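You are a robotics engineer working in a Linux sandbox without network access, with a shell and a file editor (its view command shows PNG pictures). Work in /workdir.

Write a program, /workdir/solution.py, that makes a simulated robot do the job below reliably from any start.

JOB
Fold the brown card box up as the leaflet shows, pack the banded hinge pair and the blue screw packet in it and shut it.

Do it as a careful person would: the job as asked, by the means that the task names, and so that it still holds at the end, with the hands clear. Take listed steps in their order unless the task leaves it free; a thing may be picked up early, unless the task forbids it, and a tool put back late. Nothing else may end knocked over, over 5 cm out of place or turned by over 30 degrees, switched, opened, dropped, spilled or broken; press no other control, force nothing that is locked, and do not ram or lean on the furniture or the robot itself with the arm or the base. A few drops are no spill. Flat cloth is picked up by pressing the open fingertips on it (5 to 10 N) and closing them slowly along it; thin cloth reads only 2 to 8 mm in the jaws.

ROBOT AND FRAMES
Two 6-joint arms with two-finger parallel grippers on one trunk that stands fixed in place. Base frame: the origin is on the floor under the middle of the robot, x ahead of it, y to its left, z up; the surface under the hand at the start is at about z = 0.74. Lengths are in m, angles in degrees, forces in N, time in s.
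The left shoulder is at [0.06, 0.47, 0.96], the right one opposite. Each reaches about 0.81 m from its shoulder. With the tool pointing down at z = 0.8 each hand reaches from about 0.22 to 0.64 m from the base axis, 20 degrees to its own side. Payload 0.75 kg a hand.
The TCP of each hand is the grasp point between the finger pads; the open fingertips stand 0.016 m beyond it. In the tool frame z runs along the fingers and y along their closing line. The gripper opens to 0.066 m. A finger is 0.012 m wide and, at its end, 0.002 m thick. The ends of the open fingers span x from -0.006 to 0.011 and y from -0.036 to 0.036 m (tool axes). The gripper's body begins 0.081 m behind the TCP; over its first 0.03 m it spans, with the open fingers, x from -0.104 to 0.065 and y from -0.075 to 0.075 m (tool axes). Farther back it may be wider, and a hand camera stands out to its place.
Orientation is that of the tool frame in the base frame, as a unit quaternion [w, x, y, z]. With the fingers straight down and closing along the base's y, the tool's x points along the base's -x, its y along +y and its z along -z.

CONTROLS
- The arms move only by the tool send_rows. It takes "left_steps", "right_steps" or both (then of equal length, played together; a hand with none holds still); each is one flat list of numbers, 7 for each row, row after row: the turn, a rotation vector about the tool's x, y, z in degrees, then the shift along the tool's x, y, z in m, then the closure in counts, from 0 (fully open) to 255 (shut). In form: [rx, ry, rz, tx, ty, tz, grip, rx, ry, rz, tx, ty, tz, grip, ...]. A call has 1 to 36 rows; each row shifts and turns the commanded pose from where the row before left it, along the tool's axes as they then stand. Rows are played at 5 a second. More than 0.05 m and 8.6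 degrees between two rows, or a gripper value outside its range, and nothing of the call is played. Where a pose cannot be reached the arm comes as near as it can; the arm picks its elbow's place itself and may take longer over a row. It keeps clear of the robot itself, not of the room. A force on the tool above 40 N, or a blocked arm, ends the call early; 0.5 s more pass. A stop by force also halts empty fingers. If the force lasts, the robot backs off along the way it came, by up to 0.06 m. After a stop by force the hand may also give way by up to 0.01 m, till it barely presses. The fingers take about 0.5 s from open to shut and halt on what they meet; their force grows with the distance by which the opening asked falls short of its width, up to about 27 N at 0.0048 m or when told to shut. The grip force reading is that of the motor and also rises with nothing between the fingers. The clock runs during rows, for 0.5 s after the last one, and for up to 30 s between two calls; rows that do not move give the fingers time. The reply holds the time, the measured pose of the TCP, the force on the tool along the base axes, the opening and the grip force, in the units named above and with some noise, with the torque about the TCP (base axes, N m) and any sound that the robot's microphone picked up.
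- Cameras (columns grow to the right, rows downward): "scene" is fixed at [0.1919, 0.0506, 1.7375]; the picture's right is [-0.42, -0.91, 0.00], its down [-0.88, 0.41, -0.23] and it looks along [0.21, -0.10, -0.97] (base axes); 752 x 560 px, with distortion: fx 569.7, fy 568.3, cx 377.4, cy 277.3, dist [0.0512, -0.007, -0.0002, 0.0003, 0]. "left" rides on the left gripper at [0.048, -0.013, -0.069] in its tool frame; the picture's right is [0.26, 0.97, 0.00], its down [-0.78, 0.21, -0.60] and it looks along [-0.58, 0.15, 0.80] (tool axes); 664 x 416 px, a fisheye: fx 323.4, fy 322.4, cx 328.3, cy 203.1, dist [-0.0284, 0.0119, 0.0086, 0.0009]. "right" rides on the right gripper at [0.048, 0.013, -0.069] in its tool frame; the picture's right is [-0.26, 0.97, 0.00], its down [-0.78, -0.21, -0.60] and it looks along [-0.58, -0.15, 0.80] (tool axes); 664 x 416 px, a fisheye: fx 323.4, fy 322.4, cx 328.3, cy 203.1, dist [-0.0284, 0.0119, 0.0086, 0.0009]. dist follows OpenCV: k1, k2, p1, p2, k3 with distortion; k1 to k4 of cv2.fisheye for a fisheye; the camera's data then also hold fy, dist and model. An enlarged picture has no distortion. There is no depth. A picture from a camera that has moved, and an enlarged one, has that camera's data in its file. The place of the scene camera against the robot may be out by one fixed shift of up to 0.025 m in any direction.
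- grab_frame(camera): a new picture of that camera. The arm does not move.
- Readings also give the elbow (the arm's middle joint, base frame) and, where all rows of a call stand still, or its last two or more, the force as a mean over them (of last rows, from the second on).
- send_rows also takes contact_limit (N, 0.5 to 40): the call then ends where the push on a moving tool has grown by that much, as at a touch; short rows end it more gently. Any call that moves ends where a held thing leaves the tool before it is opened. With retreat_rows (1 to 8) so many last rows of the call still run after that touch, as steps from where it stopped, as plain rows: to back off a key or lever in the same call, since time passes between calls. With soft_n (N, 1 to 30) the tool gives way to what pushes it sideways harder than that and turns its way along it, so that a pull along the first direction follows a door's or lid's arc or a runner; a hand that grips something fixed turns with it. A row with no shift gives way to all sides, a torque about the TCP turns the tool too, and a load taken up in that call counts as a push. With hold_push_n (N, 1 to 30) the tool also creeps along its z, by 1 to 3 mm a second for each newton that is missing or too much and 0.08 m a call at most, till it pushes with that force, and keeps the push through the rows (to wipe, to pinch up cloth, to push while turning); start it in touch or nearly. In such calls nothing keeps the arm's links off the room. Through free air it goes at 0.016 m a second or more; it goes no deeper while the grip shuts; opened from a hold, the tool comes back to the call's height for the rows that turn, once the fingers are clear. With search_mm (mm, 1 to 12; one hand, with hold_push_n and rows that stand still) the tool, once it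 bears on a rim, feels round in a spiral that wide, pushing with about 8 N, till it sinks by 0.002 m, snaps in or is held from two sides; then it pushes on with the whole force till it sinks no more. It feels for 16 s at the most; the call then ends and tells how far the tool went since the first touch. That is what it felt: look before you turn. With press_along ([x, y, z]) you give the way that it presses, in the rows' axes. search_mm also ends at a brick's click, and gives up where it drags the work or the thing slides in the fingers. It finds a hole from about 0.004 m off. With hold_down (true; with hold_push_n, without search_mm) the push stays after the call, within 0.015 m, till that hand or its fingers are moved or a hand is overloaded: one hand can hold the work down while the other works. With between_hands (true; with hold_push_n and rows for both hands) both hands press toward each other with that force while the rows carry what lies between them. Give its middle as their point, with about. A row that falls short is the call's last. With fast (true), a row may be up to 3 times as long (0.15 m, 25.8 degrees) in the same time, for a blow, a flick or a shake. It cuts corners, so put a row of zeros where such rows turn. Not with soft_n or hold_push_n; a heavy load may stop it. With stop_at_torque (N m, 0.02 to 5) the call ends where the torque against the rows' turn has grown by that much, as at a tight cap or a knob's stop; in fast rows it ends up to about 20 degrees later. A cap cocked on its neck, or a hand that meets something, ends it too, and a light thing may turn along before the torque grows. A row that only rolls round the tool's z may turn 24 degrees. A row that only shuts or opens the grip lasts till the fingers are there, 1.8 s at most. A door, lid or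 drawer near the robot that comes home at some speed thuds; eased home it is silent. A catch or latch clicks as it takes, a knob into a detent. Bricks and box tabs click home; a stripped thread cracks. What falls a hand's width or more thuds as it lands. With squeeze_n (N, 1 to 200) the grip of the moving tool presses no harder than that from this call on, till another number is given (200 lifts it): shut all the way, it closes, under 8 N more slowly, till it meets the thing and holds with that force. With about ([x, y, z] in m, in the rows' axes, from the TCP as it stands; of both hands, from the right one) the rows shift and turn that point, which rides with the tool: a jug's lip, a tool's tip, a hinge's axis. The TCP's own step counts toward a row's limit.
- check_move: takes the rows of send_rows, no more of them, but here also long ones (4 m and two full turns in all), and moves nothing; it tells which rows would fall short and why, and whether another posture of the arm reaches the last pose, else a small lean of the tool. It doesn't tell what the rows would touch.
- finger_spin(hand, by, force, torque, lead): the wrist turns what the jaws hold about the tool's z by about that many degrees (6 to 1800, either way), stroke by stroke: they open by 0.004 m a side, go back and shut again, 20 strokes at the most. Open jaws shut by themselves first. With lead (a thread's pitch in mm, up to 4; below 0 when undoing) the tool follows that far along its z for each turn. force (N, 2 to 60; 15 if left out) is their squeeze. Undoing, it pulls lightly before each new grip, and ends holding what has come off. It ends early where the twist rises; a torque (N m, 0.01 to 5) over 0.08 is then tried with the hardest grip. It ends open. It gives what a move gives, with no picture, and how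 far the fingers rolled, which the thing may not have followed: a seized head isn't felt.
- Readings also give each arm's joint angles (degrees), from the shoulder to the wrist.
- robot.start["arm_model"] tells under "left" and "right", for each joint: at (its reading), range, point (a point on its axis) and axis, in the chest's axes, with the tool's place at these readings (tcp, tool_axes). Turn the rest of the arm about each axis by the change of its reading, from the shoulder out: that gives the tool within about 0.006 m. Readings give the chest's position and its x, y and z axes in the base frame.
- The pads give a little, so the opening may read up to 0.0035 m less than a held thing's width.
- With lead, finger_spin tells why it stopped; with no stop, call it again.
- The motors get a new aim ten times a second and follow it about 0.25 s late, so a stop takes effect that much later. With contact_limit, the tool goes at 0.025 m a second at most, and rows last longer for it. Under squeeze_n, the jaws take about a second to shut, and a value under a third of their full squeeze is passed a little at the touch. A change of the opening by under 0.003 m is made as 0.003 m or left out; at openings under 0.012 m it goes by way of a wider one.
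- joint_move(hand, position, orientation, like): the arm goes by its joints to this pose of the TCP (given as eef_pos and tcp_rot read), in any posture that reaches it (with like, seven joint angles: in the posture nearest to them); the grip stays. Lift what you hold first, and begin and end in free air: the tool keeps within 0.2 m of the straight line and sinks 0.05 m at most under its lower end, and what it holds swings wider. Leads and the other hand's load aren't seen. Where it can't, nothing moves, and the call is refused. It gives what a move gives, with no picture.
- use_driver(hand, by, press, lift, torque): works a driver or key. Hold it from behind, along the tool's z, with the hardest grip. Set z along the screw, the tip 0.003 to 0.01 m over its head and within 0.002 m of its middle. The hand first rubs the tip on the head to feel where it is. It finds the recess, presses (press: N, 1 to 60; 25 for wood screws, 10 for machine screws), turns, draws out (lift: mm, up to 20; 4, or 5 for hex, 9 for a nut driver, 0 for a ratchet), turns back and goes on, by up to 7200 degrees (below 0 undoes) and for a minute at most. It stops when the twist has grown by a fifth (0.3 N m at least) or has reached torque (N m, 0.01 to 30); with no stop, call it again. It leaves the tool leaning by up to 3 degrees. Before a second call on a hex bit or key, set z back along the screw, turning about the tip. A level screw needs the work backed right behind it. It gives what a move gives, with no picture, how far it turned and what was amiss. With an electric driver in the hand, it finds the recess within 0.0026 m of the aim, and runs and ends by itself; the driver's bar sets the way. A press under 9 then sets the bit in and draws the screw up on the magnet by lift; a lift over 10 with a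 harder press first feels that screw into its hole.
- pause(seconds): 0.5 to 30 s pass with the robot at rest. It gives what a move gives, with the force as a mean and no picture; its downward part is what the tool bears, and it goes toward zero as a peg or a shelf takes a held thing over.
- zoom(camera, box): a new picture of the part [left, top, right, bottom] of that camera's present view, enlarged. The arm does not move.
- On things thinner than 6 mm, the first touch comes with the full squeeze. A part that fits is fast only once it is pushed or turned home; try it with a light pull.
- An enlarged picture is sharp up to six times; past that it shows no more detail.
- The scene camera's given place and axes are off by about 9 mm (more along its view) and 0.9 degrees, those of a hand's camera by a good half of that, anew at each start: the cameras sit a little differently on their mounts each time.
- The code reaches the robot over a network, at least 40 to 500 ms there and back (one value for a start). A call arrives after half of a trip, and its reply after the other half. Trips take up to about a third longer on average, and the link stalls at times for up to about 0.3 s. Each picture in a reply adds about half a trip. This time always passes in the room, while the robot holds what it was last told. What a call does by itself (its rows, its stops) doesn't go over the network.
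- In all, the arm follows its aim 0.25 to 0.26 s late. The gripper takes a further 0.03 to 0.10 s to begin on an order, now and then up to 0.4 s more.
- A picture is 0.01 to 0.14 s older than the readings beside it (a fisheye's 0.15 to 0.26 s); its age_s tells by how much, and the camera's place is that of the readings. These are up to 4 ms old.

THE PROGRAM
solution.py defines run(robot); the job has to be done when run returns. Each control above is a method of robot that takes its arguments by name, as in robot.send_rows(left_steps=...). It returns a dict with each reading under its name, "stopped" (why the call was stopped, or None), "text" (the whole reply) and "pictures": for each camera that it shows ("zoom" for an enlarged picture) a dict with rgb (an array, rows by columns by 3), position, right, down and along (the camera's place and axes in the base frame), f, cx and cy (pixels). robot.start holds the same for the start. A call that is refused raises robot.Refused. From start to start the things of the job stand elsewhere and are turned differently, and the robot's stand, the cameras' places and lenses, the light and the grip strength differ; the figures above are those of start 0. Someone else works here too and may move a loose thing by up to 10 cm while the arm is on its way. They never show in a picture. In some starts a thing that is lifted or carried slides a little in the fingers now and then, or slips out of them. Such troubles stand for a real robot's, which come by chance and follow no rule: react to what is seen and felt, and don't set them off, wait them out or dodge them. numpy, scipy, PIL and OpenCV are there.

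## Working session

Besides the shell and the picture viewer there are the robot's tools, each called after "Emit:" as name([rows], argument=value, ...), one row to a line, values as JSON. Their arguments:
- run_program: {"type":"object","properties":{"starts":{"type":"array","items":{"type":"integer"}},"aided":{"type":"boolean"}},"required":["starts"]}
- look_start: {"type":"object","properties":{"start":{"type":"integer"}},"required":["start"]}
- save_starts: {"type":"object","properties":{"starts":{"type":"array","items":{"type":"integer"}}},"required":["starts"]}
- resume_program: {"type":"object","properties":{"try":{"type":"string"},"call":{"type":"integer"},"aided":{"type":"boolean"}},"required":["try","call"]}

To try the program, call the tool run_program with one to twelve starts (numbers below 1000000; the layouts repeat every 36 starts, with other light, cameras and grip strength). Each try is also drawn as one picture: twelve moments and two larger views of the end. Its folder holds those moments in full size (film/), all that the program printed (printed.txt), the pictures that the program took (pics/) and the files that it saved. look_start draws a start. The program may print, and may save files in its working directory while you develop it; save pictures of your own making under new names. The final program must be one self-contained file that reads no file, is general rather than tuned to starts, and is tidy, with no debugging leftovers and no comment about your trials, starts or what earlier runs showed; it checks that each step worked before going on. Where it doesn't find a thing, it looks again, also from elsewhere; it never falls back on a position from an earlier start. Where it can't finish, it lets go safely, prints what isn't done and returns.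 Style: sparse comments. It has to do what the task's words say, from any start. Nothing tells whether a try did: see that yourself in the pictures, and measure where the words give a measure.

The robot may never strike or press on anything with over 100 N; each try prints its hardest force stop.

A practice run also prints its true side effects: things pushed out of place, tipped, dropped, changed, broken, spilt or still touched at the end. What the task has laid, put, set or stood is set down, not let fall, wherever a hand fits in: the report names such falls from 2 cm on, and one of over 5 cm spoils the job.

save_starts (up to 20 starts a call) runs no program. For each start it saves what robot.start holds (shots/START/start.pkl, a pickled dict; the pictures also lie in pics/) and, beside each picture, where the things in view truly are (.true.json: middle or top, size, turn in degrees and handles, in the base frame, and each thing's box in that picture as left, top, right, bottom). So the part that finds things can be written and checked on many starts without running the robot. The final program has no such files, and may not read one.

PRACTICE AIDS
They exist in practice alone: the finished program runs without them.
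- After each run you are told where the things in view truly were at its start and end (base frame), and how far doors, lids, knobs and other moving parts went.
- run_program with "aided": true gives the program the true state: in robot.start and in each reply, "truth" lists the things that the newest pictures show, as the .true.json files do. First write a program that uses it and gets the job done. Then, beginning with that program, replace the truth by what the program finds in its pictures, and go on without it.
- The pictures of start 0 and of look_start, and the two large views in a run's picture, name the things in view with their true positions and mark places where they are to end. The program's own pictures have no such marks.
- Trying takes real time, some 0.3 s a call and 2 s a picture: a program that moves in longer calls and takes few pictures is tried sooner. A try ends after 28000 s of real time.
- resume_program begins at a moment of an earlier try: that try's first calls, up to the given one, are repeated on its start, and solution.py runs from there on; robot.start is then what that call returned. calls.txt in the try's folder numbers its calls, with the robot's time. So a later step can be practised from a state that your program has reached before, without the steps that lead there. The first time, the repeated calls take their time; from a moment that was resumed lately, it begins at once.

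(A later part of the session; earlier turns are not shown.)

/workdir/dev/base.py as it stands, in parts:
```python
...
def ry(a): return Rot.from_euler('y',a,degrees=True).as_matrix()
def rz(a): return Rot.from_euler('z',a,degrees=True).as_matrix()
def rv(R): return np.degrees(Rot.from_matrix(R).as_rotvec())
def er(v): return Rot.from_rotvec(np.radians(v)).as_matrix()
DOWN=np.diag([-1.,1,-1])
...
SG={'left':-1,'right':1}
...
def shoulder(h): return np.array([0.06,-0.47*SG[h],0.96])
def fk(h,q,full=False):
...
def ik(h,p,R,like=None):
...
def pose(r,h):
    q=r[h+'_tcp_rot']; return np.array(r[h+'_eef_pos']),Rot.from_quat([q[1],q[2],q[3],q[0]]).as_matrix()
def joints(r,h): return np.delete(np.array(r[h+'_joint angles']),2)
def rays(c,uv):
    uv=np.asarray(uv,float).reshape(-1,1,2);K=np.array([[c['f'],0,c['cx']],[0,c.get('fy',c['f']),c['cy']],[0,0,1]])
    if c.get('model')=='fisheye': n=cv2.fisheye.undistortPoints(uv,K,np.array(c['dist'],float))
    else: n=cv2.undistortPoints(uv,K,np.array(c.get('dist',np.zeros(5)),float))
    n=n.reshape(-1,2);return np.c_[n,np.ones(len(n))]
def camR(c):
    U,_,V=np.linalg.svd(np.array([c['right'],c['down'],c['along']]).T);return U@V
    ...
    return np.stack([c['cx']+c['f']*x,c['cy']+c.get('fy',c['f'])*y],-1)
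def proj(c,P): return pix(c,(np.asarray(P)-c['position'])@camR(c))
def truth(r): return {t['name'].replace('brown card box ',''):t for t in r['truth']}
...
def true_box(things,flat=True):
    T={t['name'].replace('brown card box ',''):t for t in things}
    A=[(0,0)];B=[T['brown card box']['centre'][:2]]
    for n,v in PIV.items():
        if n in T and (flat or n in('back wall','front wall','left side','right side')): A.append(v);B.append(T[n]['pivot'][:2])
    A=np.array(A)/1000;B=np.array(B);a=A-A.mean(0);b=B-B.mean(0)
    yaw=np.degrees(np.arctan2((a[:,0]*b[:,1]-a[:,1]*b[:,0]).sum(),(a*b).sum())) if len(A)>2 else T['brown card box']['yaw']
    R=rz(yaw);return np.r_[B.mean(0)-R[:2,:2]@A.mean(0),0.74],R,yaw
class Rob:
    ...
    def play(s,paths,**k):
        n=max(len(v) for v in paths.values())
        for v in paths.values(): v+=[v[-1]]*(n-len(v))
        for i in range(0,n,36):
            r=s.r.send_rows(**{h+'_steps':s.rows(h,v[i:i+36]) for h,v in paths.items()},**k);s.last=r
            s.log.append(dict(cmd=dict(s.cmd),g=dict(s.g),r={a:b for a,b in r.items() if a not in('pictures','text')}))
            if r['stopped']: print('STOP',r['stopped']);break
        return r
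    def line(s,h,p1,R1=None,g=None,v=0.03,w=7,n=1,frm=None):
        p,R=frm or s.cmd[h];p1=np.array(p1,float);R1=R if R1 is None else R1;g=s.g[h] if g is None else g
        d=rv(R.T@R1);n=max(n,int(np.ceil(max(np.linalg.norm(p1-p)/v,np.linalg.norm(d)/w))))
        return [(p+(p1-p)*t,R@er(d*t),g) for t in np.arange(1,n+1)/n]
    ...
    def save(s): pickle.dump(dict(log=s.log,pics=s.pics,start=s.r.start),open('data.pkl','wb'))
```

View /tmp/a.png

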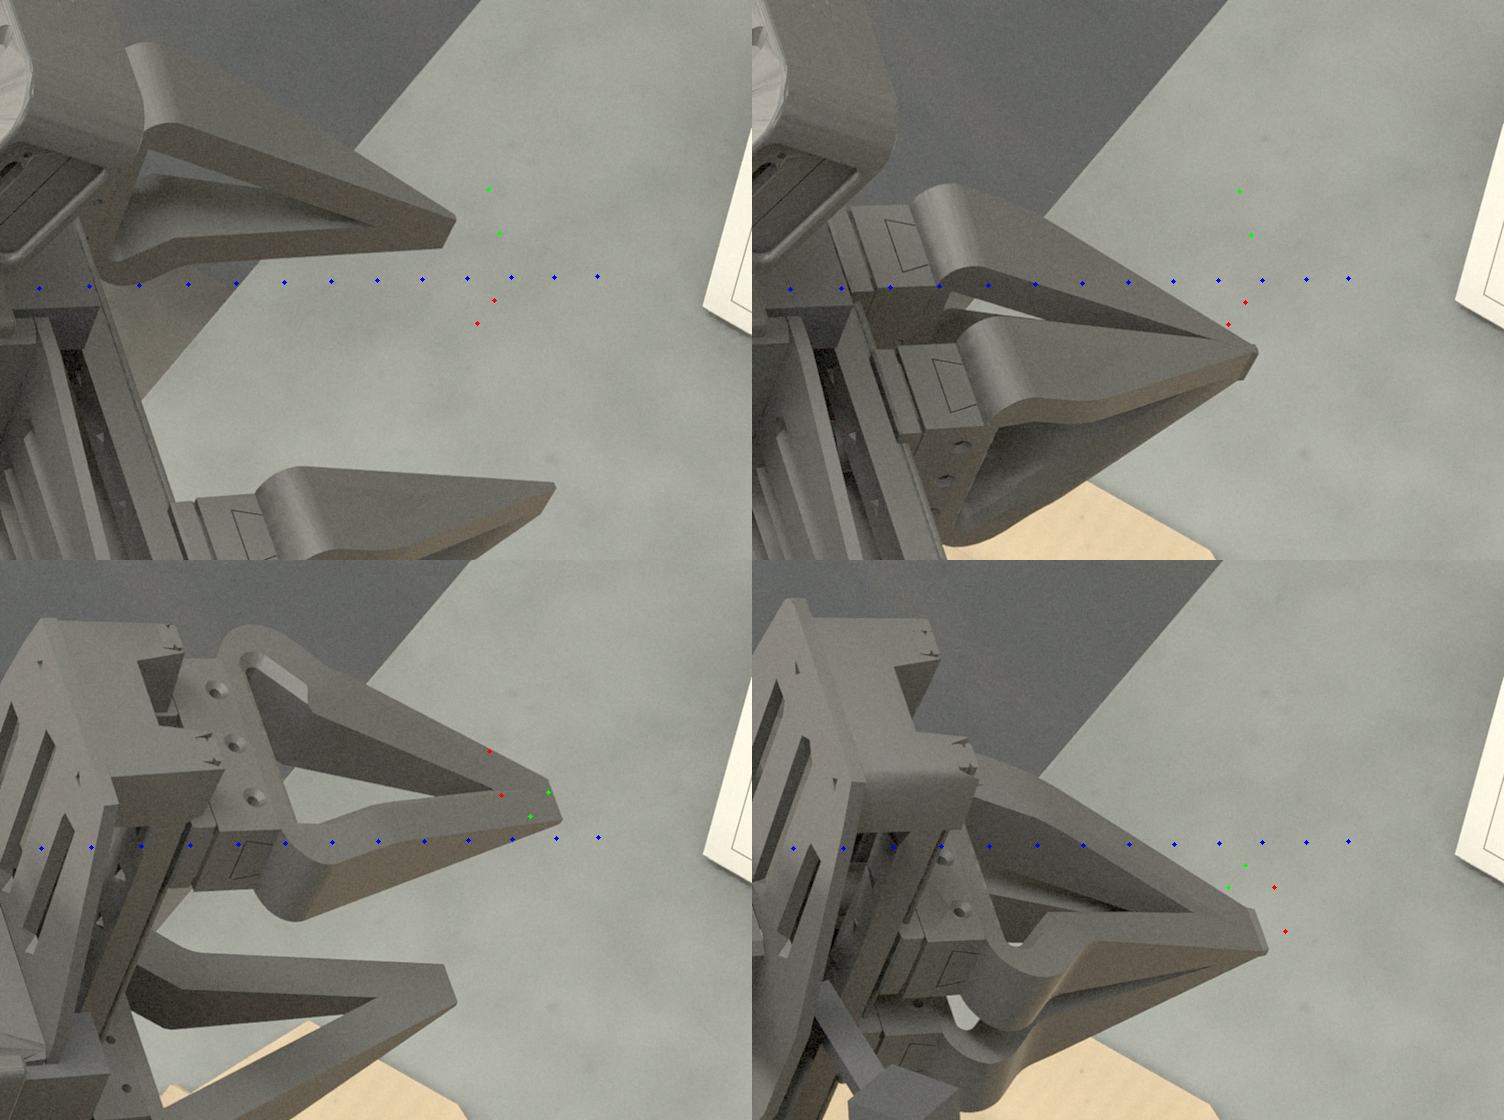

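View /tmp/b.png

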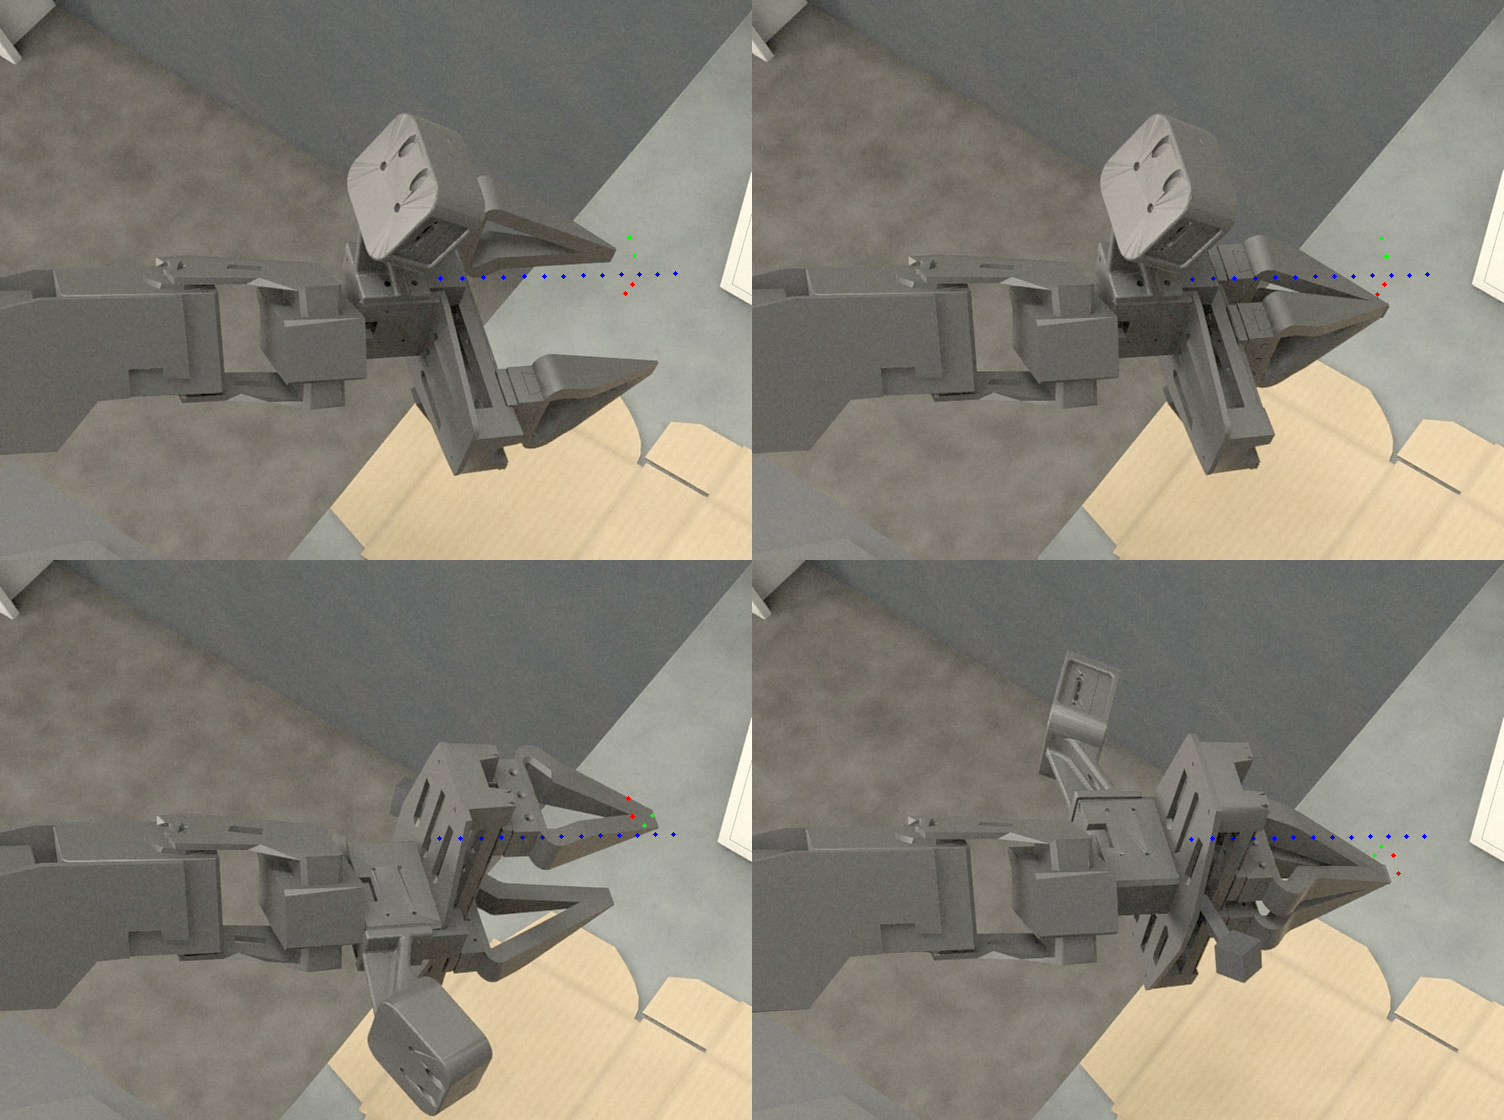

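```bash
cd /workdir; cat > dev/hand.py <<'E'
import numpy as np, itertools
def box(x0,x1,y0,y1,z0,z1): return np.array(list(itertools.product((x0,x1),(y0,y1),(z0,z1))),float)
def finger(s,w):
    P=[]
    for z,x0,x1,y0,y1 in [(16,-4,8,0,2.2),(-38,-27.5,31.5,3,24),(-45,-30,34,3.5,27),(-52,-28,32,4,27),(-81,-20,24,5,27)]:
        P+=[(x,s*(w*500+y),z) for x in(x0,x1) for y in(y0,y1)]
    return np.array(P)/1000
def parts(w):
    d405=(box(-23,23,-23,23,-14,14)@np.array([[.9,0,.42],[0,1,0],[-.42,0,.9]]).T+[-80,0,-100])
    return {'f+':finger(1,w),'f-':finger(-1,w),'rail':np.vstack([box(-20,24,-75,75,-106,-72),box(-32,36,-20,20,-106,-100)])/1000,
     'motor':box(-25,25,-24,24,-200,-106)/1000,'d405':d405/1000,'mount':np.vstack([box(-30,-20,-18,18,-140,-108),box(-75,-60,-14,14,-122,-108)])/1000,
     'eye':box(42,66,-24,24,-90,-64)/1000}
E
cat > dev/t3.py <<'E'
import sys;sys.path.insert(0,'/workdir/dev')
from base import *
from hand import parts
from scipy.optimize import least_squares
D=pickle.load(open('runs/006_start25/data.pkl','rb'))
Z=[p for p in D['pics'] if p['cam']=='zoom']
obs=[(0,(-4,34,16),(456,218)),(0,(8,33,16),(442,248)),(0,(-4,-34,16),(555,487)),(2,(-4,0,16),(505,348)),(2,(8,-1,16),(492,379)),
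(4,(8,-35,16),(549,219)),(4,(-4,-35,16),(561,260)),(4,(8,33,16),(444,405)),(4,(-4,34,16),(457,441)),(6,(-4,1,16),(502,350)),(6,(8,0,16),(515,392))]
def T(x,i):
    P,R=pose(Z[i]['r'],'left');return P+x[:3]/1000,er(x[3:6])@R@rz(x[6])
def res(x):
    r=[]
    for i,p,uv in obs:
        P,R=T(x,i);r+=list(proj(Z[i]['c'],P+R@(np.array(p)/1000+[x[7]/1000,0,0]))-uv)
    return np.r_[r,x[:3]*.05,x[3:]*.3]
s=least_squares(res,np.zeros(8));print(s.x,np.std(s.fun))
out=[]
for i,p in enumerate(Z):
    im=(255*(p['c']['rgb'][:560,:,::-1]/255.)**0.6).astype(np.uint8).copy();P,R=T(s.x,i//2*2)
    for n,v in parts(p['r']['left_grip_width']).items():
        uv=proj(p['c'],P+(v+[s.x[7]/1000,0,0])@R.T).astype(np.int32);cv2.polylines(im,[cv2.convexHull(uv)],True,(0,255,255),1)
    out.append(im)
cv2.imwrite('/tmp/a.png',np.vstack([np.hstack([out[0],out[4]]),np.hstack([out[5],out[7]])]))
E
python3 dev/t3.py
```

```text
[ 19.8826  47.7849 -97.6838 -16.3881 -53.3218 -26.3413  28.0946   1.6055] 14.656543341333144
```

View /tmp/a.png

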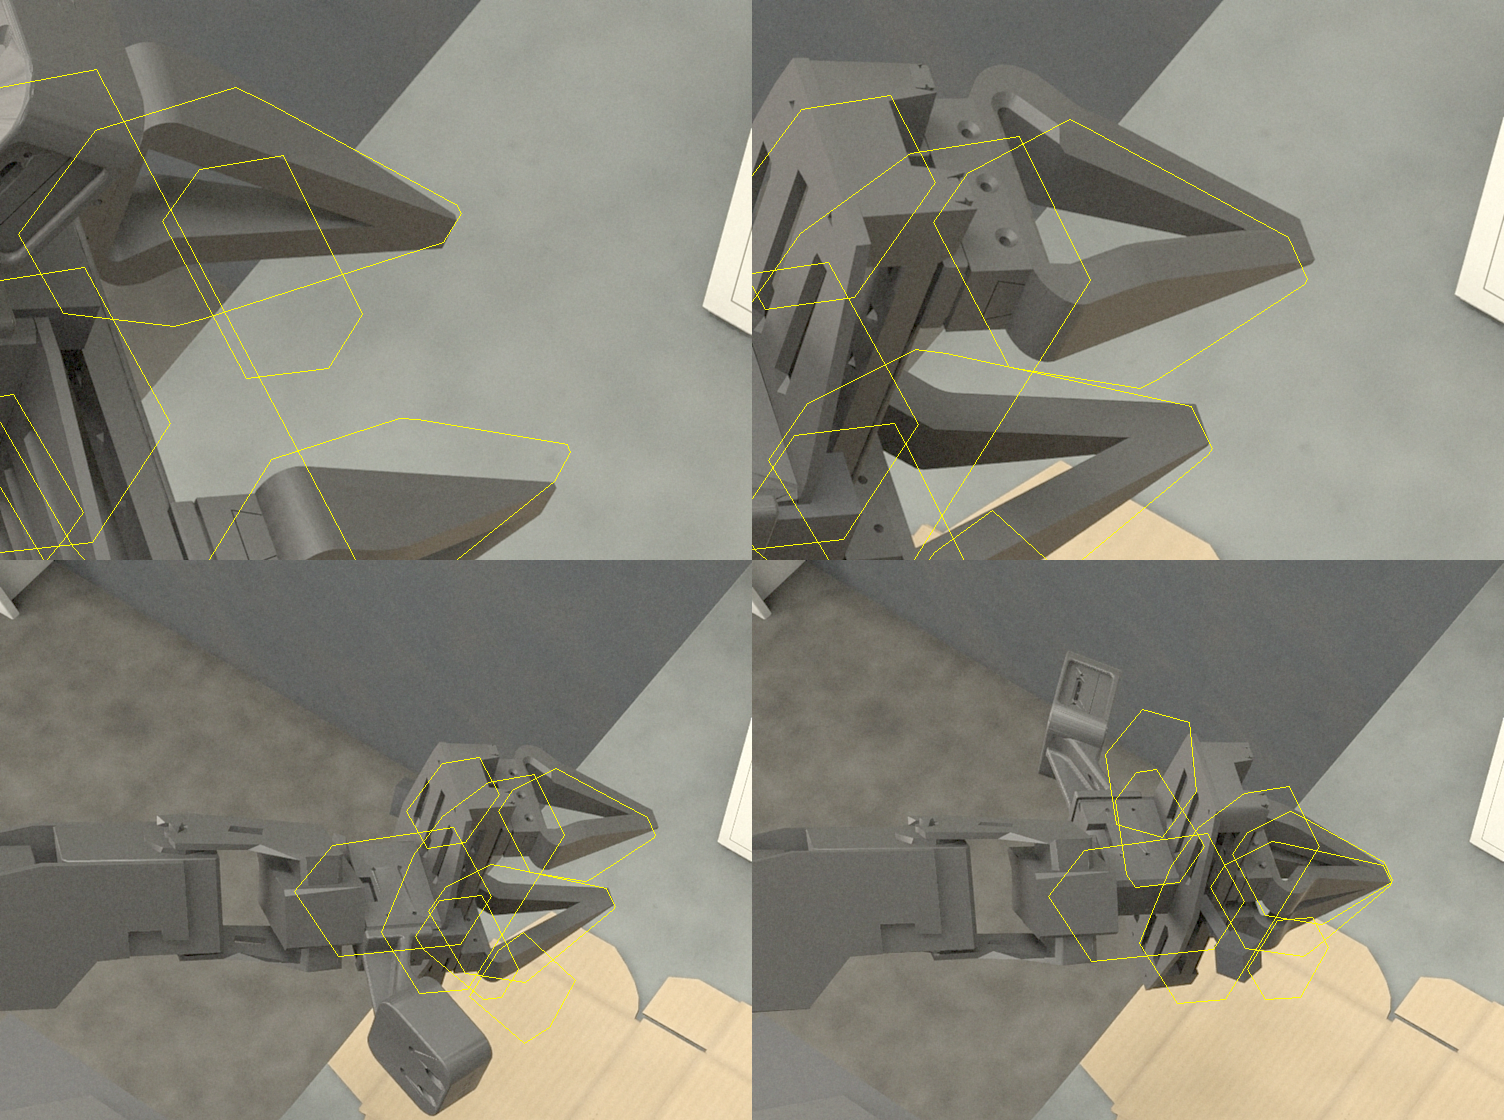

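```bash
cd /workdir; sed -i 's/(4,(8,-35,16),(549,219)),(4,(-4,-35,16),(561,260)),(4,(8,33,16),(444,405)),(4,(-4,34,16),(457,441))/(4,(8,35,16),(549,219)),(4,(-4,35,16),(561,260)),(4,(8,-33,16),(444,405)),(4,(-4,-34,16),(457,441))/' dev/t3.py; python3 dev/t3.py
```

```text
[-11.8497  14.7868 -25.82    -2.0232   1.9372   3.0473  -3.7025   1.9675] 2.8646954217664993
```

View /tmp/a.png

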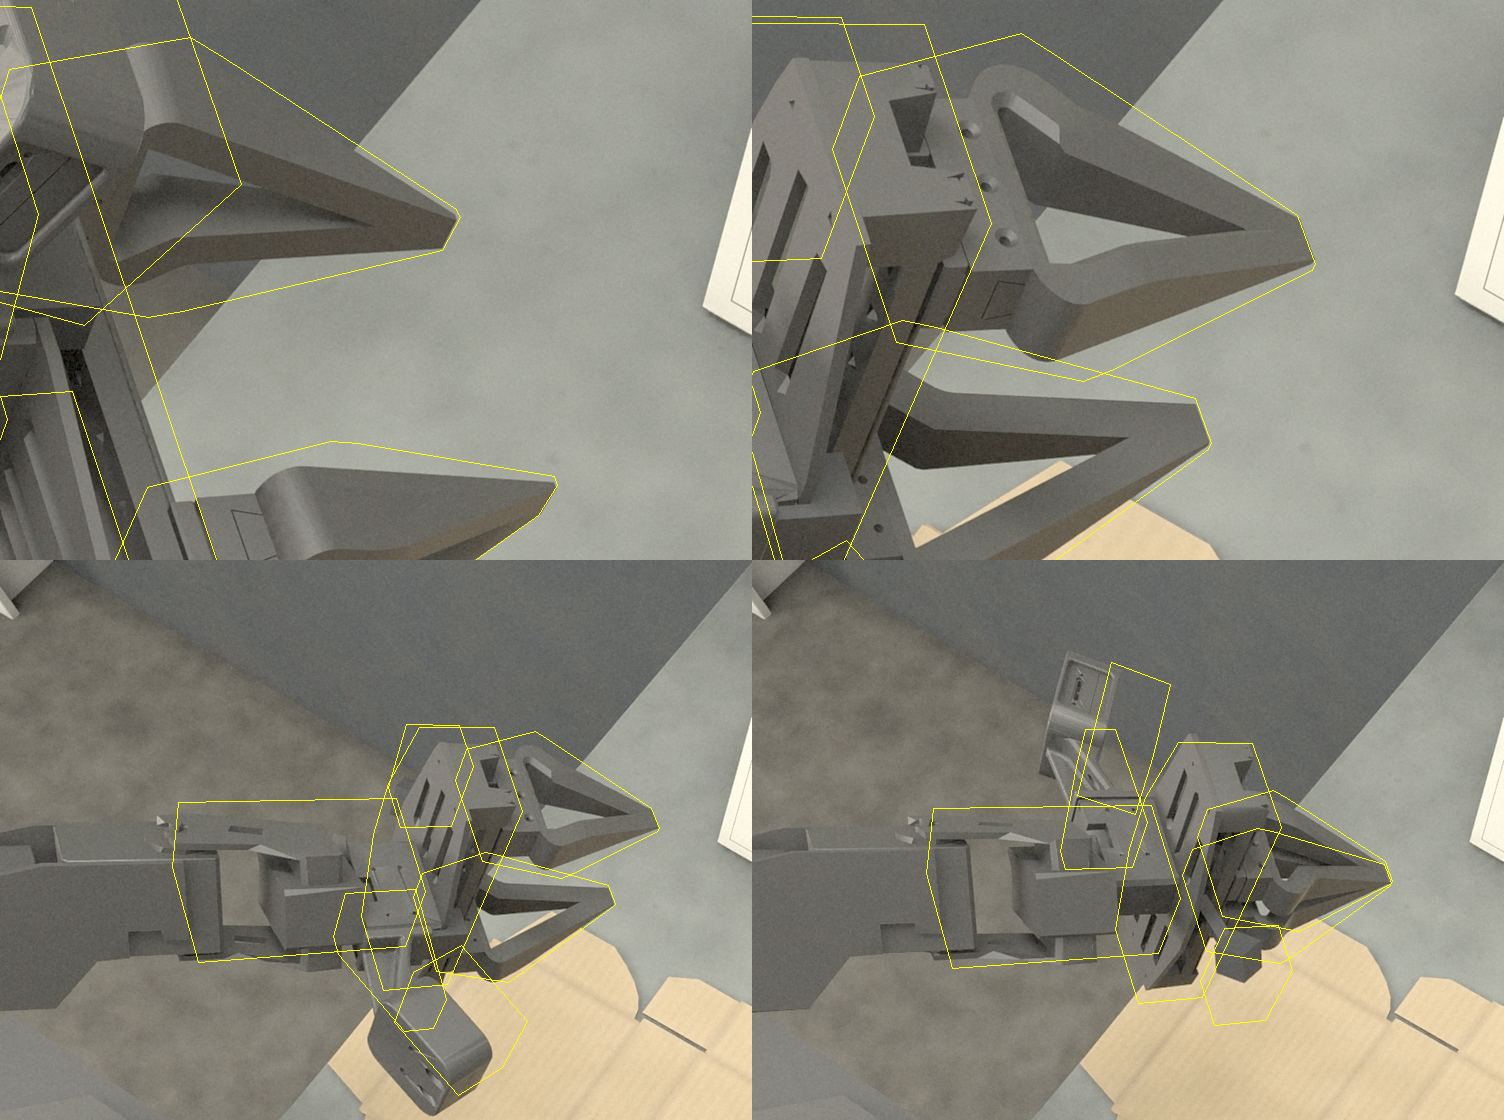

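```bash
cd /workdir; python3 - <<'E'
s=open('dev/hand.py').read()
s=s.replace("[(16,-4,8,0,2.2),(-38,-27.5,31.5,3,24),(-45,-30,34,3.5,27),(-52,-28,32,4,27),(-81,-20,24,5,27)]","[(16,-3.5,8.5,0,2.2),(-45,-22,27,4,24),(-52,-23.5,28.5,4,25),(-81,-17,22,5,25)]").replace("[-80,0,-100]","[-78,0,-112]").replace("box(42,66,-24,24,-90,-64)","box(42,66,-25,25,-88,-64)")
open('dev/hand.py','w').write(s)
E
cat > dev/boxm.py <<'E'
from base import *
def both(half): return [(x,y) for x,y in half]+[(-x,y) for x,y in half[::-1]]
def mir(P): return [(-x,y) for x,y in P[::-1]]
FE=[(89.5,-68.2),(89.5,-127.2),(124.6,-127.2),(134.6,-107.2),(134.6,-68.2)]
BE=[(89.5,68.2),(134.6,68.2),(134.6,105.2),(124.6,125.2),(89.5,125.2)]
SI=[(86.5,-68.2),(136.5,-68.2),(136.5,68.2),(86.5,68.2)]
WI=[(82.5,127.6),(90.6,129),(98.9,134.8),(107.3,144.3),(115.9,157.4),(124.3,173.5),(124.3,231.1),(82.5,247.3)]
PAN={'floor':(None,None,None,both([(86.5,-71.6),(86.5,71.6)])),
'right side':('floor',(86.5,0),(0,-1),SI),'left side':('floor',(-86.5,0),(0,1),mir(SI)),
'right front ear':('right side',(0,-68.2),(-1,0),FE),'left front ear':('left side',(0,-68.2),(-1,0),mir(FE)),
'right back ear':('right side',(0,68.2),(1,0),BE),'left back ear':('left side',(0,68.2),(1,0),mir(BE)),
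'front wall':('floor',(0,-71.6),(-1,0),both([(87.8,-121.7),(87.8,-76.8),(86.5,-71.6)])),
'wall top':('front wall',(0,-121.7),(-1,0),both([(83.7,-128.3),(83.9,-121.7)])),
'inner wall':('wall top',(0,-128.3),(-1,0),both([(80.7,-175),(83.7,-128.3)])),
'back wall':('floor',(0,71.6),(1,0),both([(86.6,71.6),(86.6,121.6)])),
'lid':('back wall',(0,121.6),(1,0),both([(82.5,121.6),(82.5,254.5)])),
'right lid wing':('lid',(82.3,0),(0,-1),WI),'left lid wing':('lid',(-82.3,0),(0,1),mir(WI)),
'lid flap':('lid',(0,254.5),(1,0),both([(77.3,254.5),(65.8,295.7)]))}
TAB=[(30,-175),(31.9,-178),(63.1,-178),(65,-175)];SLOT=[(29.1,-66.9),(65.9,-66.9),(65.9,-62.4),(29.1,-62.4)]
def frames(ang):
    F={}
    for n,(par,piv,ax,_) in PAN.items():
        if par is None: F[n]=(np.zeros(3),np.eye(3));continue
        t,R=F[par];o=np.r_[piv,1.5]/1000;Q=er(np.r_[ax,0]*ang.get(n,0.));F[n]=(t+R@(o-Q@o),R@Q)
    return F
def solids(ang):
    F=frames(ang);return {n:np.array([F[n][0]+F[n][1]@[x/1000,y/1000,z] for z in(0,.003) for x,y in PAN[n][3]]) for n in PAN}
S=2
def flat_sdf():
    m=np.zeros((900*S,700*S),np.uint8);f=lambda P:np.round(((np.array(P)+[350,400])*S)*16).astype(np.int32)
    for P in [p[3] for p in PAN.values()]+[TAB,mir(TAB)]: cv2.fillPoly(m,[f(P)],1,cv2.LINE_8,4)
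    for P in (SLOT,mir(SLOT)): cv2.fillPoly(m,[f(P)],0,cv2.LINE_8,4)
    return (cv2.distanceTransform(1-m,cv2.DIST_L2,5)-cv2.distanceTransform(m,cv2.DIST_L2,5))/S+0.25
E
cat > dev/t4.py <<'E'
import sys;sys.path.insert(0,'/workdir/dev')
from boxm import *
from scipy.optimize import least_squares
from scipy.ndimage import map_coordinates
SDF=flat_sdf()
def edgepts(c):
    im=cv2.GaussianBlur(c['rgb'].astype(np.float32),(0,0),0.8);s=im.sum(2)+30;k=(im[...,0]-im[...,2])/s
    card=((k>0.11)&(s>200)).astype(np.uint8);table=((k<0.05)&(s>230)).astype(np.uint8)
    n,l,st,_=cv2.connectedComponentsWithStats(card);card=np.isin(l,[i for i in range(1,n) if st[i,4]>3000]).astype(np.uint8)
    e=(card-cv2.erode(card,np.ones((3,3),np.uint8)))&cv2.dilate(cv2.erode(table,np.ones((2,2),np.uint8)),np.ones((9,9),np.uint8))
    v,u=np.nonzero(e);return np.c_[u,v][::2]
def fit(c,bc,bR):
    uv=edgepts(c);d=rays(c,uv);R0=bR.T@camR(c);p0=bR.T@(c['position']-bc)
    def res(x,w=0.02):
        D=d@(er(x[3:])@R0).T;p=p0+x[:3]/1000;t=(0.003-p[2])/np.minimum(D[:,2],-0.05);P=(p+D*t[:,None])*1000
        return np.r_[map_coordinates(SDF,[(P[:,1]+400)*S,(P[:,0]+350)*S],order=1,mode='nearest')/(t*np.linalg.norm(D,axis=1)/0.2),x[:3]*w,x[3:]*w*3]
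    x=np.zeros(6)
    for fs,w in((8,3),(3,.5),(1,.05),(.5,.02)): s=least_squares(res,x,loss='cauchy',f_scale=fs,args=(w,),diff_step=None);x=s.x
    return bc+bR@(p0+x[:3]/1000),bR@er(x[3:])@R0,np.mean(np.abs(s.fun)<1),len(uv)
if __name__=='__main__':
    D=pickle.load(open(sys.argv[1]+'/data.pkl','rb'));bc,bR,_=true_box(D['start']['truth']);out=[]
    np.set_printoptions(precision=1)
    for p in D['pics']:
        h=p['cam']
        if h not in SG: continue
        c=p['c'];pc,Rc,q,n=fit(c,bc,bR);P,R=pose(p['r'],h);dR=Rc@camR(c).T;Pt=pc+dR@(P-c['position'])
        print(h[0],joints(p['r'],h).round(),'tcp',(Pt-P)*1000,'rot',rv(dR),'tool',R.T@(Pt-P)*1000,R.T@rv(dR),round(q,2),n);out.append((h,P,R,Pt,dR@R,q,n))
    pickle.dump(out,open(sys.argv[1]+'/fit.pkl','wb'))
E
python3 dev/t4.py runs/005_start25
```

```text
l [ 30.  32. 104.  65.  45.  47.] tcp [ 7.4  2.9 -2.1] rot [-0.7  4.9  5.3] tool [-6.1 -5.4 -1.1] [ 0.6  1.2 -7.1] 0.87 688
l [ 46.  43.  74. -22.  97. -29.] tcp [ 0.3  1.9 -7.3] rot [-0.2 -1.2  5.2] tool [-3.4  0.6  6.7] [ 2.6 -0.3 -4.7] 0.8 506
l [ 36.  23. 120.  62.  30.   6.] tcp [ 1.2  4.2 -1.1] rot [-0.5  2.1  8.2] tool [-2.7  3.3 -1.4] [ 1.4 -2.3 -8. ] 0.73 311
l [ 54.  52.  48. -27. 114.  74.] tcp [-4.1  3.5  1.7] rot [-0.  -2.4  4.6] tool [2.2 5.1 1.1] [-0.6  1.3 -5. ] 0.78 272
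l [ 51.  42.  78. -21.  73.  29.] tcp [ 3.4  5.4 -1.7] rot [-1.5  0.3  5.9] tool [-0.4  5.2  4. ] [ 1.9  1.8 -5.5] 0.86 244
l [ 30.   7. 118.  11.  45.  -5.] tcp [ 2.6 -0.4 -3.1] rot [-1.7  1.   6.7] tool [-1.9  1.4  3.3] [ 0.7 -0.9 -6.9] 0.88 357
l [ 60.  43.  75. -38.  84.  91.] tcp [ 1.4 13.4 -0.9] rot [-1.9 -1.   5.1] tool [-2.8 10.   8.7] [-1.1  2.  -5.1] 0.8 411
l [ 27.   6. 124.  32.  52. -64.] tcp [ 5.3 -5.6 -0.5] rot [-1.5  2.7  6.4] tool [-6.6  3.5  1.8] [ 0.8 -2.4 -6.6] 0.98 310
l [ 65.  41.  75. -33.  81.   3.] tcp [ 1.1  6.3 -1.6] rot [-1.3 -0.4  6.8] tool [4.7 1.3 4.4] [ 2.1  2.2 -6.2] 0.7 396
l [ 58.  34.  93. -27.  53. 102.] tcp [ 5.7 13.8 -5. ] rot [-1.2  0.8  7.1] tool [-8.8  9.9  8.5] [-1.9  1.1 -6.9] 0.74 518
l [ 18.   9. 136.  63.  37.  34.] tcp [-2.1  2.2 -4.6] rot [-1.7  1.4  5.9] tool [-3.3  3.7  2.4] [ 2.7  0.4 -5.7] 0.99 278
l [ 30.   9. 120.   6.  43. 105.] tcp [-6.   5.4 -3.6] rot [-1.1  1.   6.4] tool [-4.5  7.2  2.4] [-0.1  0.6 -6.6] 0.95 356
l [ 59.  27. 102. -45.  78. 117.] tcp [-4.9 15.  -0. ] rot [-2.1 -2.1  4.6] tool [-2.2 14.1  6.7] [-1.4  0.8 -5.3] 0.88 208
l [ 52.  14. 112. -28.  73.  22.] tcp [ 5.3  5.  -4.1] rot [-0.9 -0.2  6.3] tool [-1.6  4.4  6.9] [ 1.8  2.3 -5.6] 0.95 158
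l [  24.    6.  135.   68.   42. -108.] tcp [ 7.8 -1.6  3.1] rot [-2.6  3.3  6.3] tool [-4.8  7.  -1.3] [-1.2 -2.9 -6.9] 0.75 350
l [ 24.  22. 102.  48.  56. -73.] tcp [6.1 3.  2.7] rot [-3.1  3.   5.4] tool [-1.6  5.4 -4.6] [ 0.4 -3.9 -5.7] 0.85 331
r [ 73.  64.  34. -18.  64.  46.] tcp [ 0.3 -4.1  4. ] rot [ 0.8  2.7 -3.8] tool [ 0.1 -3.6 -4.4] [-0.3  1.8  4.3] 0.83 417
r [ 68.  55.  43. -32.  67.  33.] tcp [-0.6 -4.4 -1.1] rot [ 1.6  1.5 -4. ] tool [ 3.8 -2.5  0.2] [-0.1  1.4  4.3] 0.91 316
r [ 73.  59.  46. -30.  49. 105.] tcp [ 0.5 -4.7 -0.2] rot [ 1.2  0.9 -4.4] tool [-2.1 -4.1 -1.1] [ 1.  -1.   4.4] 0.59 334
r [ 66.  47.  53.  -5.  66. 121.] tcp [-3.4 -2.9  3.9] rot [-0.   0.7 -3.1] tool [-0.1 -3.4 -4.8] [ 0.4 -0.4  3.1] 0.72 410
r [ 67.  45.  68.  -5.  29. 112.] tcp [-1.2 -6.1  2.4] rot [ 0.7  1.7 -3.5] tool [-2.5 -2.6 -5.6] [-0.1 -0.8  3.8] 0.68 491
r [ 61.  59.  48.  40.  45. -34.] tcp [ 1.9 -5.3  9. ] rot [ 0.1  4.1 -2.6] tool [ -2.2   0.5 -10.4] [-1.5 -0.3  4.6] 0.79 247
r [61. 43. 71. 10. 45. 83.] tcp [-1.3 -2.3  5.6] rot [-0.2  1.6 -3.7] tool [ 0.8 -0.4 -6.1] [ 0.4 -0.2  4. ] 0.67 559
r [56. 43. 65. 32. 53. 40.] tcp [-1.1 -2.   8.7] rot [-0.1  2.6 -2.7] tool [ 2.3  3.  -8.2] [-0.4  0.7  3.6] 0.86 465
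r [61. 47. 63. 18. 43. 87.] tcp [-1.7 -4.   5.7] rot [ 0.3  2.  -2.7] tool [ 0.9 -1.1 -7. ] [0.  0.3 3.4] 0.75 629
r [ 63.  51.  52.  -4.  41. 121.] tcp [-3.1 -3.2  7.8] rot [ 0.3  1.5 -2.8] tool [ 1.3  0.6 -8.8] [ 0.3 -0.7  3.1] 0.87 356
```

```bash
cd /workdir; cat > dev/t5.py <<'E'
import sys;sys.path.insert(0,'/workdir/dev')
from base import *
from scipy.optimize import least_squares
np.set_printoptions(precision=2)
F=pickle.load(open(sys.argv[1]+'/fit.pkl','rb'));D=pickle.load(open(sys.argv[1]+'/data.pkl','rb'))
def grav(h,q):
    p,R,J,E,W=fk(h,q,True);S=shoulder(h);pts=[(S+E)/2,E,(E+W)/2,W,W+R[:,2]*0.085-R[:,0]*0.008];ms=[0.6,0.5,0.45,0.3,0.75];first=[2,2,3,3,6]
    o=[S,S,E,W,W,W];t=np.zeros(6)
    for P,m,k in zip(pts,ms,first):
        for j in range(k): t[j]+=J[3:,j]@np.cross(P-o[j],[0,0,-9.81*m])
    return t
for h in SG:
    f=[x for x in F if x[0]==h];Q=[ik(h,x[1],x[2]) for x in f];G=[grav(h,q) for q in Q]
    for mode in range(4):
        def res(x):
            r=[]
            for (_,P,R,Pt,Rt,_,_),q,g in zip(f,Q,G):
                p,A=fk(h,q+x[:6]+(mode>0)*x[12:18]*g+(mode>1)*x[18:24]*np.tanh(g/0.03)+(mode>2)*x[24:30]*(q-np.mean(Q,0))/100);p=p+A@x[6:9]/1000;A=A@er(x[9:12]);r+=list((p-Pt)*1000)+list(rv(A@Rt.T)*3)
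            return np.r_[r,x[:6]*.1,x[6:9]*.2,x[9:12]*1.5,x[12:]*.3]
        s=least_squares(res,np.zeros(30),loss='soft_l1');r=s.fun[:len(f)*6].reshape(-1,6)
        print(h,mode,'off',s.x[:6],'cam',s.x[6:12],'sag',s.x[12:18],'play',s.x[18:24],'gain',s.x[24:],'res',r.std(0))
    print('servo error / torque')
    for L in D['log'][3::2][:(8 if h=='left' else 0)]:
        P,R=pose(L['r'],h);q=ik(h,P,R);qc=ik(h,*L['cmd'][h]);J=fk(h,q,True)[2]
        print(qc-q,J.T@np.r_[L['r'][h+'_wrist_force'],L['r'][h+'_moment']])
E
python3 dev/t5.py runs/005_start25
```

```text
left 0 off [-0.84 -0.38  0.43  2.25  0.49  4.42] cam [-4.54  4.02  3.81 -0.15 -0.57 -0.02] sag [0. 0. 0. 0. 0. 0.] play [0. 0. 0. 0. 0. 0.] gain [0. 0. 0. 0. 0. 0.] res [2.84 2.64 1.23 1.74 2.31 1.87]
left 1 off [-0.83 -0.2   0.6   2.29  0.35  4.36] cam [-4.38  4.03  3.32 -0.14 -0.51 -0.02] sag [ 0.   -0.01 -0.06 -0.65 -0.8  -2.33] play [0. 0. 0. 0. 0. 0.] gain [0. 0. 0. 0. 0. 0.] res [2.86 2.65 1.22 1.56 2.3  1.86]
left 2 off [-0.79 -0.07  0.31  2.43 -0.03  4.25] cam [-4.6   4.27  2.71 -0.14 -0.56 -0.02] sag [ 0.   -0.03  0.1   0.1  -0.41 -0.13] play [-0.   -0.01  0.03 -0.39 -0.29 -0.75] gain [0. 0. 0. 0. 0. 0.] res [2.95 2.59 1.2  1.54 2.22 1.88]
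left 3 off [-0.8  -0.88  0.08  2.48  0.02  4.2 ] cam [-4.63  4.13  1.98 -0.16 -0.62 -0.02] sag [-0.    0.11  0.15  0.64  0.64 -0.07] play [ 0.   -0.1   0.01 -0.28 -0.32 -0.51] gain [-1.12 -0.97  0.75  0.63  1.36  0.05] res [2.9  2.67 1.21 1.53 2.11 1.72]
servo error / torque
[ 0.19  0.7   0.44  0.75 -0.37 -0.65] [-0.16 -0.83 -0.5   0.14  0.1   0.01]
[ 0.15 -1.68  0.01  0.09  0.17 -0.29] [ 0.59  0.08 -1.36  0.09 -1.04 -0.02]
[-0.01 -1.39  0.37  0.43  0.16 -0.51] [-0.57  0.59 -1.03  0.1  -0.67 -0.02]
[ 0.13  0.43 -0.27  0.02  0.2   0.  ] [-1.38  0.27  1.37 -0.17  1.12 -0.03]
[-0.31 -1.85  0.26  0.66 -0.09 -0.55] [ 0.3  -0.41 -1.82 -0.25 -1.17  0.  ]
[-0.45 -1.32  0.19  0.18  0.13 -0.29] [ 0.32  0.04 -1.51  0.15 -0.82 -0.03]
[ 0.19  0.61 -0.68  0.33  0.32  0.16] [-0.76  0.48  1.68  0.35  1.05 -0.01]
[-0.04 -0.   -0.45 -0.04  0.16  0.33] [ 0.34  0.53  1.02 -0.18  0.29 -0.04]
right 0 off [-0.36  0.1  -0.75  1.01  1.49  2.87] cam [ 0.93 -1.2  -3.64 -0.45 -0.44  0.01] sag [0. 0. 0. 0. 0. 0.] play [0. 0. 0. 0. 0. 0.] gain [0. 0. 0. 0. 0. 0.] res [0.88 1.2  2.67 0.63 1.57 1.47]
right 1 off [-0.31 -1.71  3.05  0.93  1.56  3.  ] cam [ 0.66 -1.3  -4.51 -0.48 -0.42  0.01] sag [ 0.    0.2  -1.04 -0.47 -0.01 -1.69] play [0. 0. 0. 0. 0. 0.] gain [0. 0. 0. 0. 0. 0.] res [0.89 1.18 2.63 0.62 1.52 1.46]
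right 2 off [-0.34 -1.36  2.37  1.07  1.2   3.25] cam [ 0.74 -1.04 -4.51 -0.42 -0.44  0.01] sag [-0.    0.17 -0.85 -0.8  -0.16 -0.11] play [ 0.   -0.15  0.26 -0.03  0.13 -0.76] gain [0. 0. 0. 0. 0. 0.] res [0.95 1.08 2.52 0.81 1.46 1.32]
right 3 off [-0.32 -0.05  4.42  0.98  1.14  2.9 ] cam [ 0.4  -1.38 -6.05 -0.48 -0.51  0.01] sag [-0.    0.06 -1.57  0.35  1.07 -0.05] play [-0.   -0.01  0.45  0.08  0.12  0.07] gain [-2.12  0.26 -0.74  0.01  0.7  -1.2 ] res [0.71 1.22 2.47 0.79 1.08 0.88]
servo error / torque
```

```bash
cd /workdir; cat > solution.py <<'E'
import sys;sys.path.insert(0,'/workdir/dev')
from base import *
def run(robot):
    b=Rob(robot);rng=np.random.default_rng(0)
    for P,tilt in(([0.3,0.3,0.9],0),([0.38,0.16,0.9],25),([0.4,0.09,0.95],50)):
        Q={}
        for h in SG:
            p=np.array(P)*[1,-SG[h],1]+[0,-SG[h]*0.03,0];d=p-shoulder(h);a=np.degrees(np.arctan2(d[1],d[0]))
            Q[h]=ik(h,p,rz(a)@ry(-tilt)@DOWN@rz(0))+[0,0,0,10,0,0]
        b.play({h:b.line(h,*fk(h,Q[h])) for h in SG})
        q={h:Q[h].copy() for h in SG}
        for i in range(16):
            for h in SG:
                s=np.where(rng.random(6)<0.7,-np.sign(q[h]-Q[h]+1e-3*rng.normal(size=6)),rng.choice([-1,1],6))
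                q[h]=np.clip(q[h]+s*rng.uniform(.3,1,6)*[2,4.5,3,4,3,4],Q[h]-[3,5,4,6,5,6],Q[h]+[3,5,4,6,5,6])
            b.play({h:b.line(h,*fk(h,q[h]),n=3) for h in SG})
            if i%4==3: b.play({h:b.line(h,*fk(h,q[h]),n=3) for h in SG})
    b.save()
E
```

```text
(no output)
```

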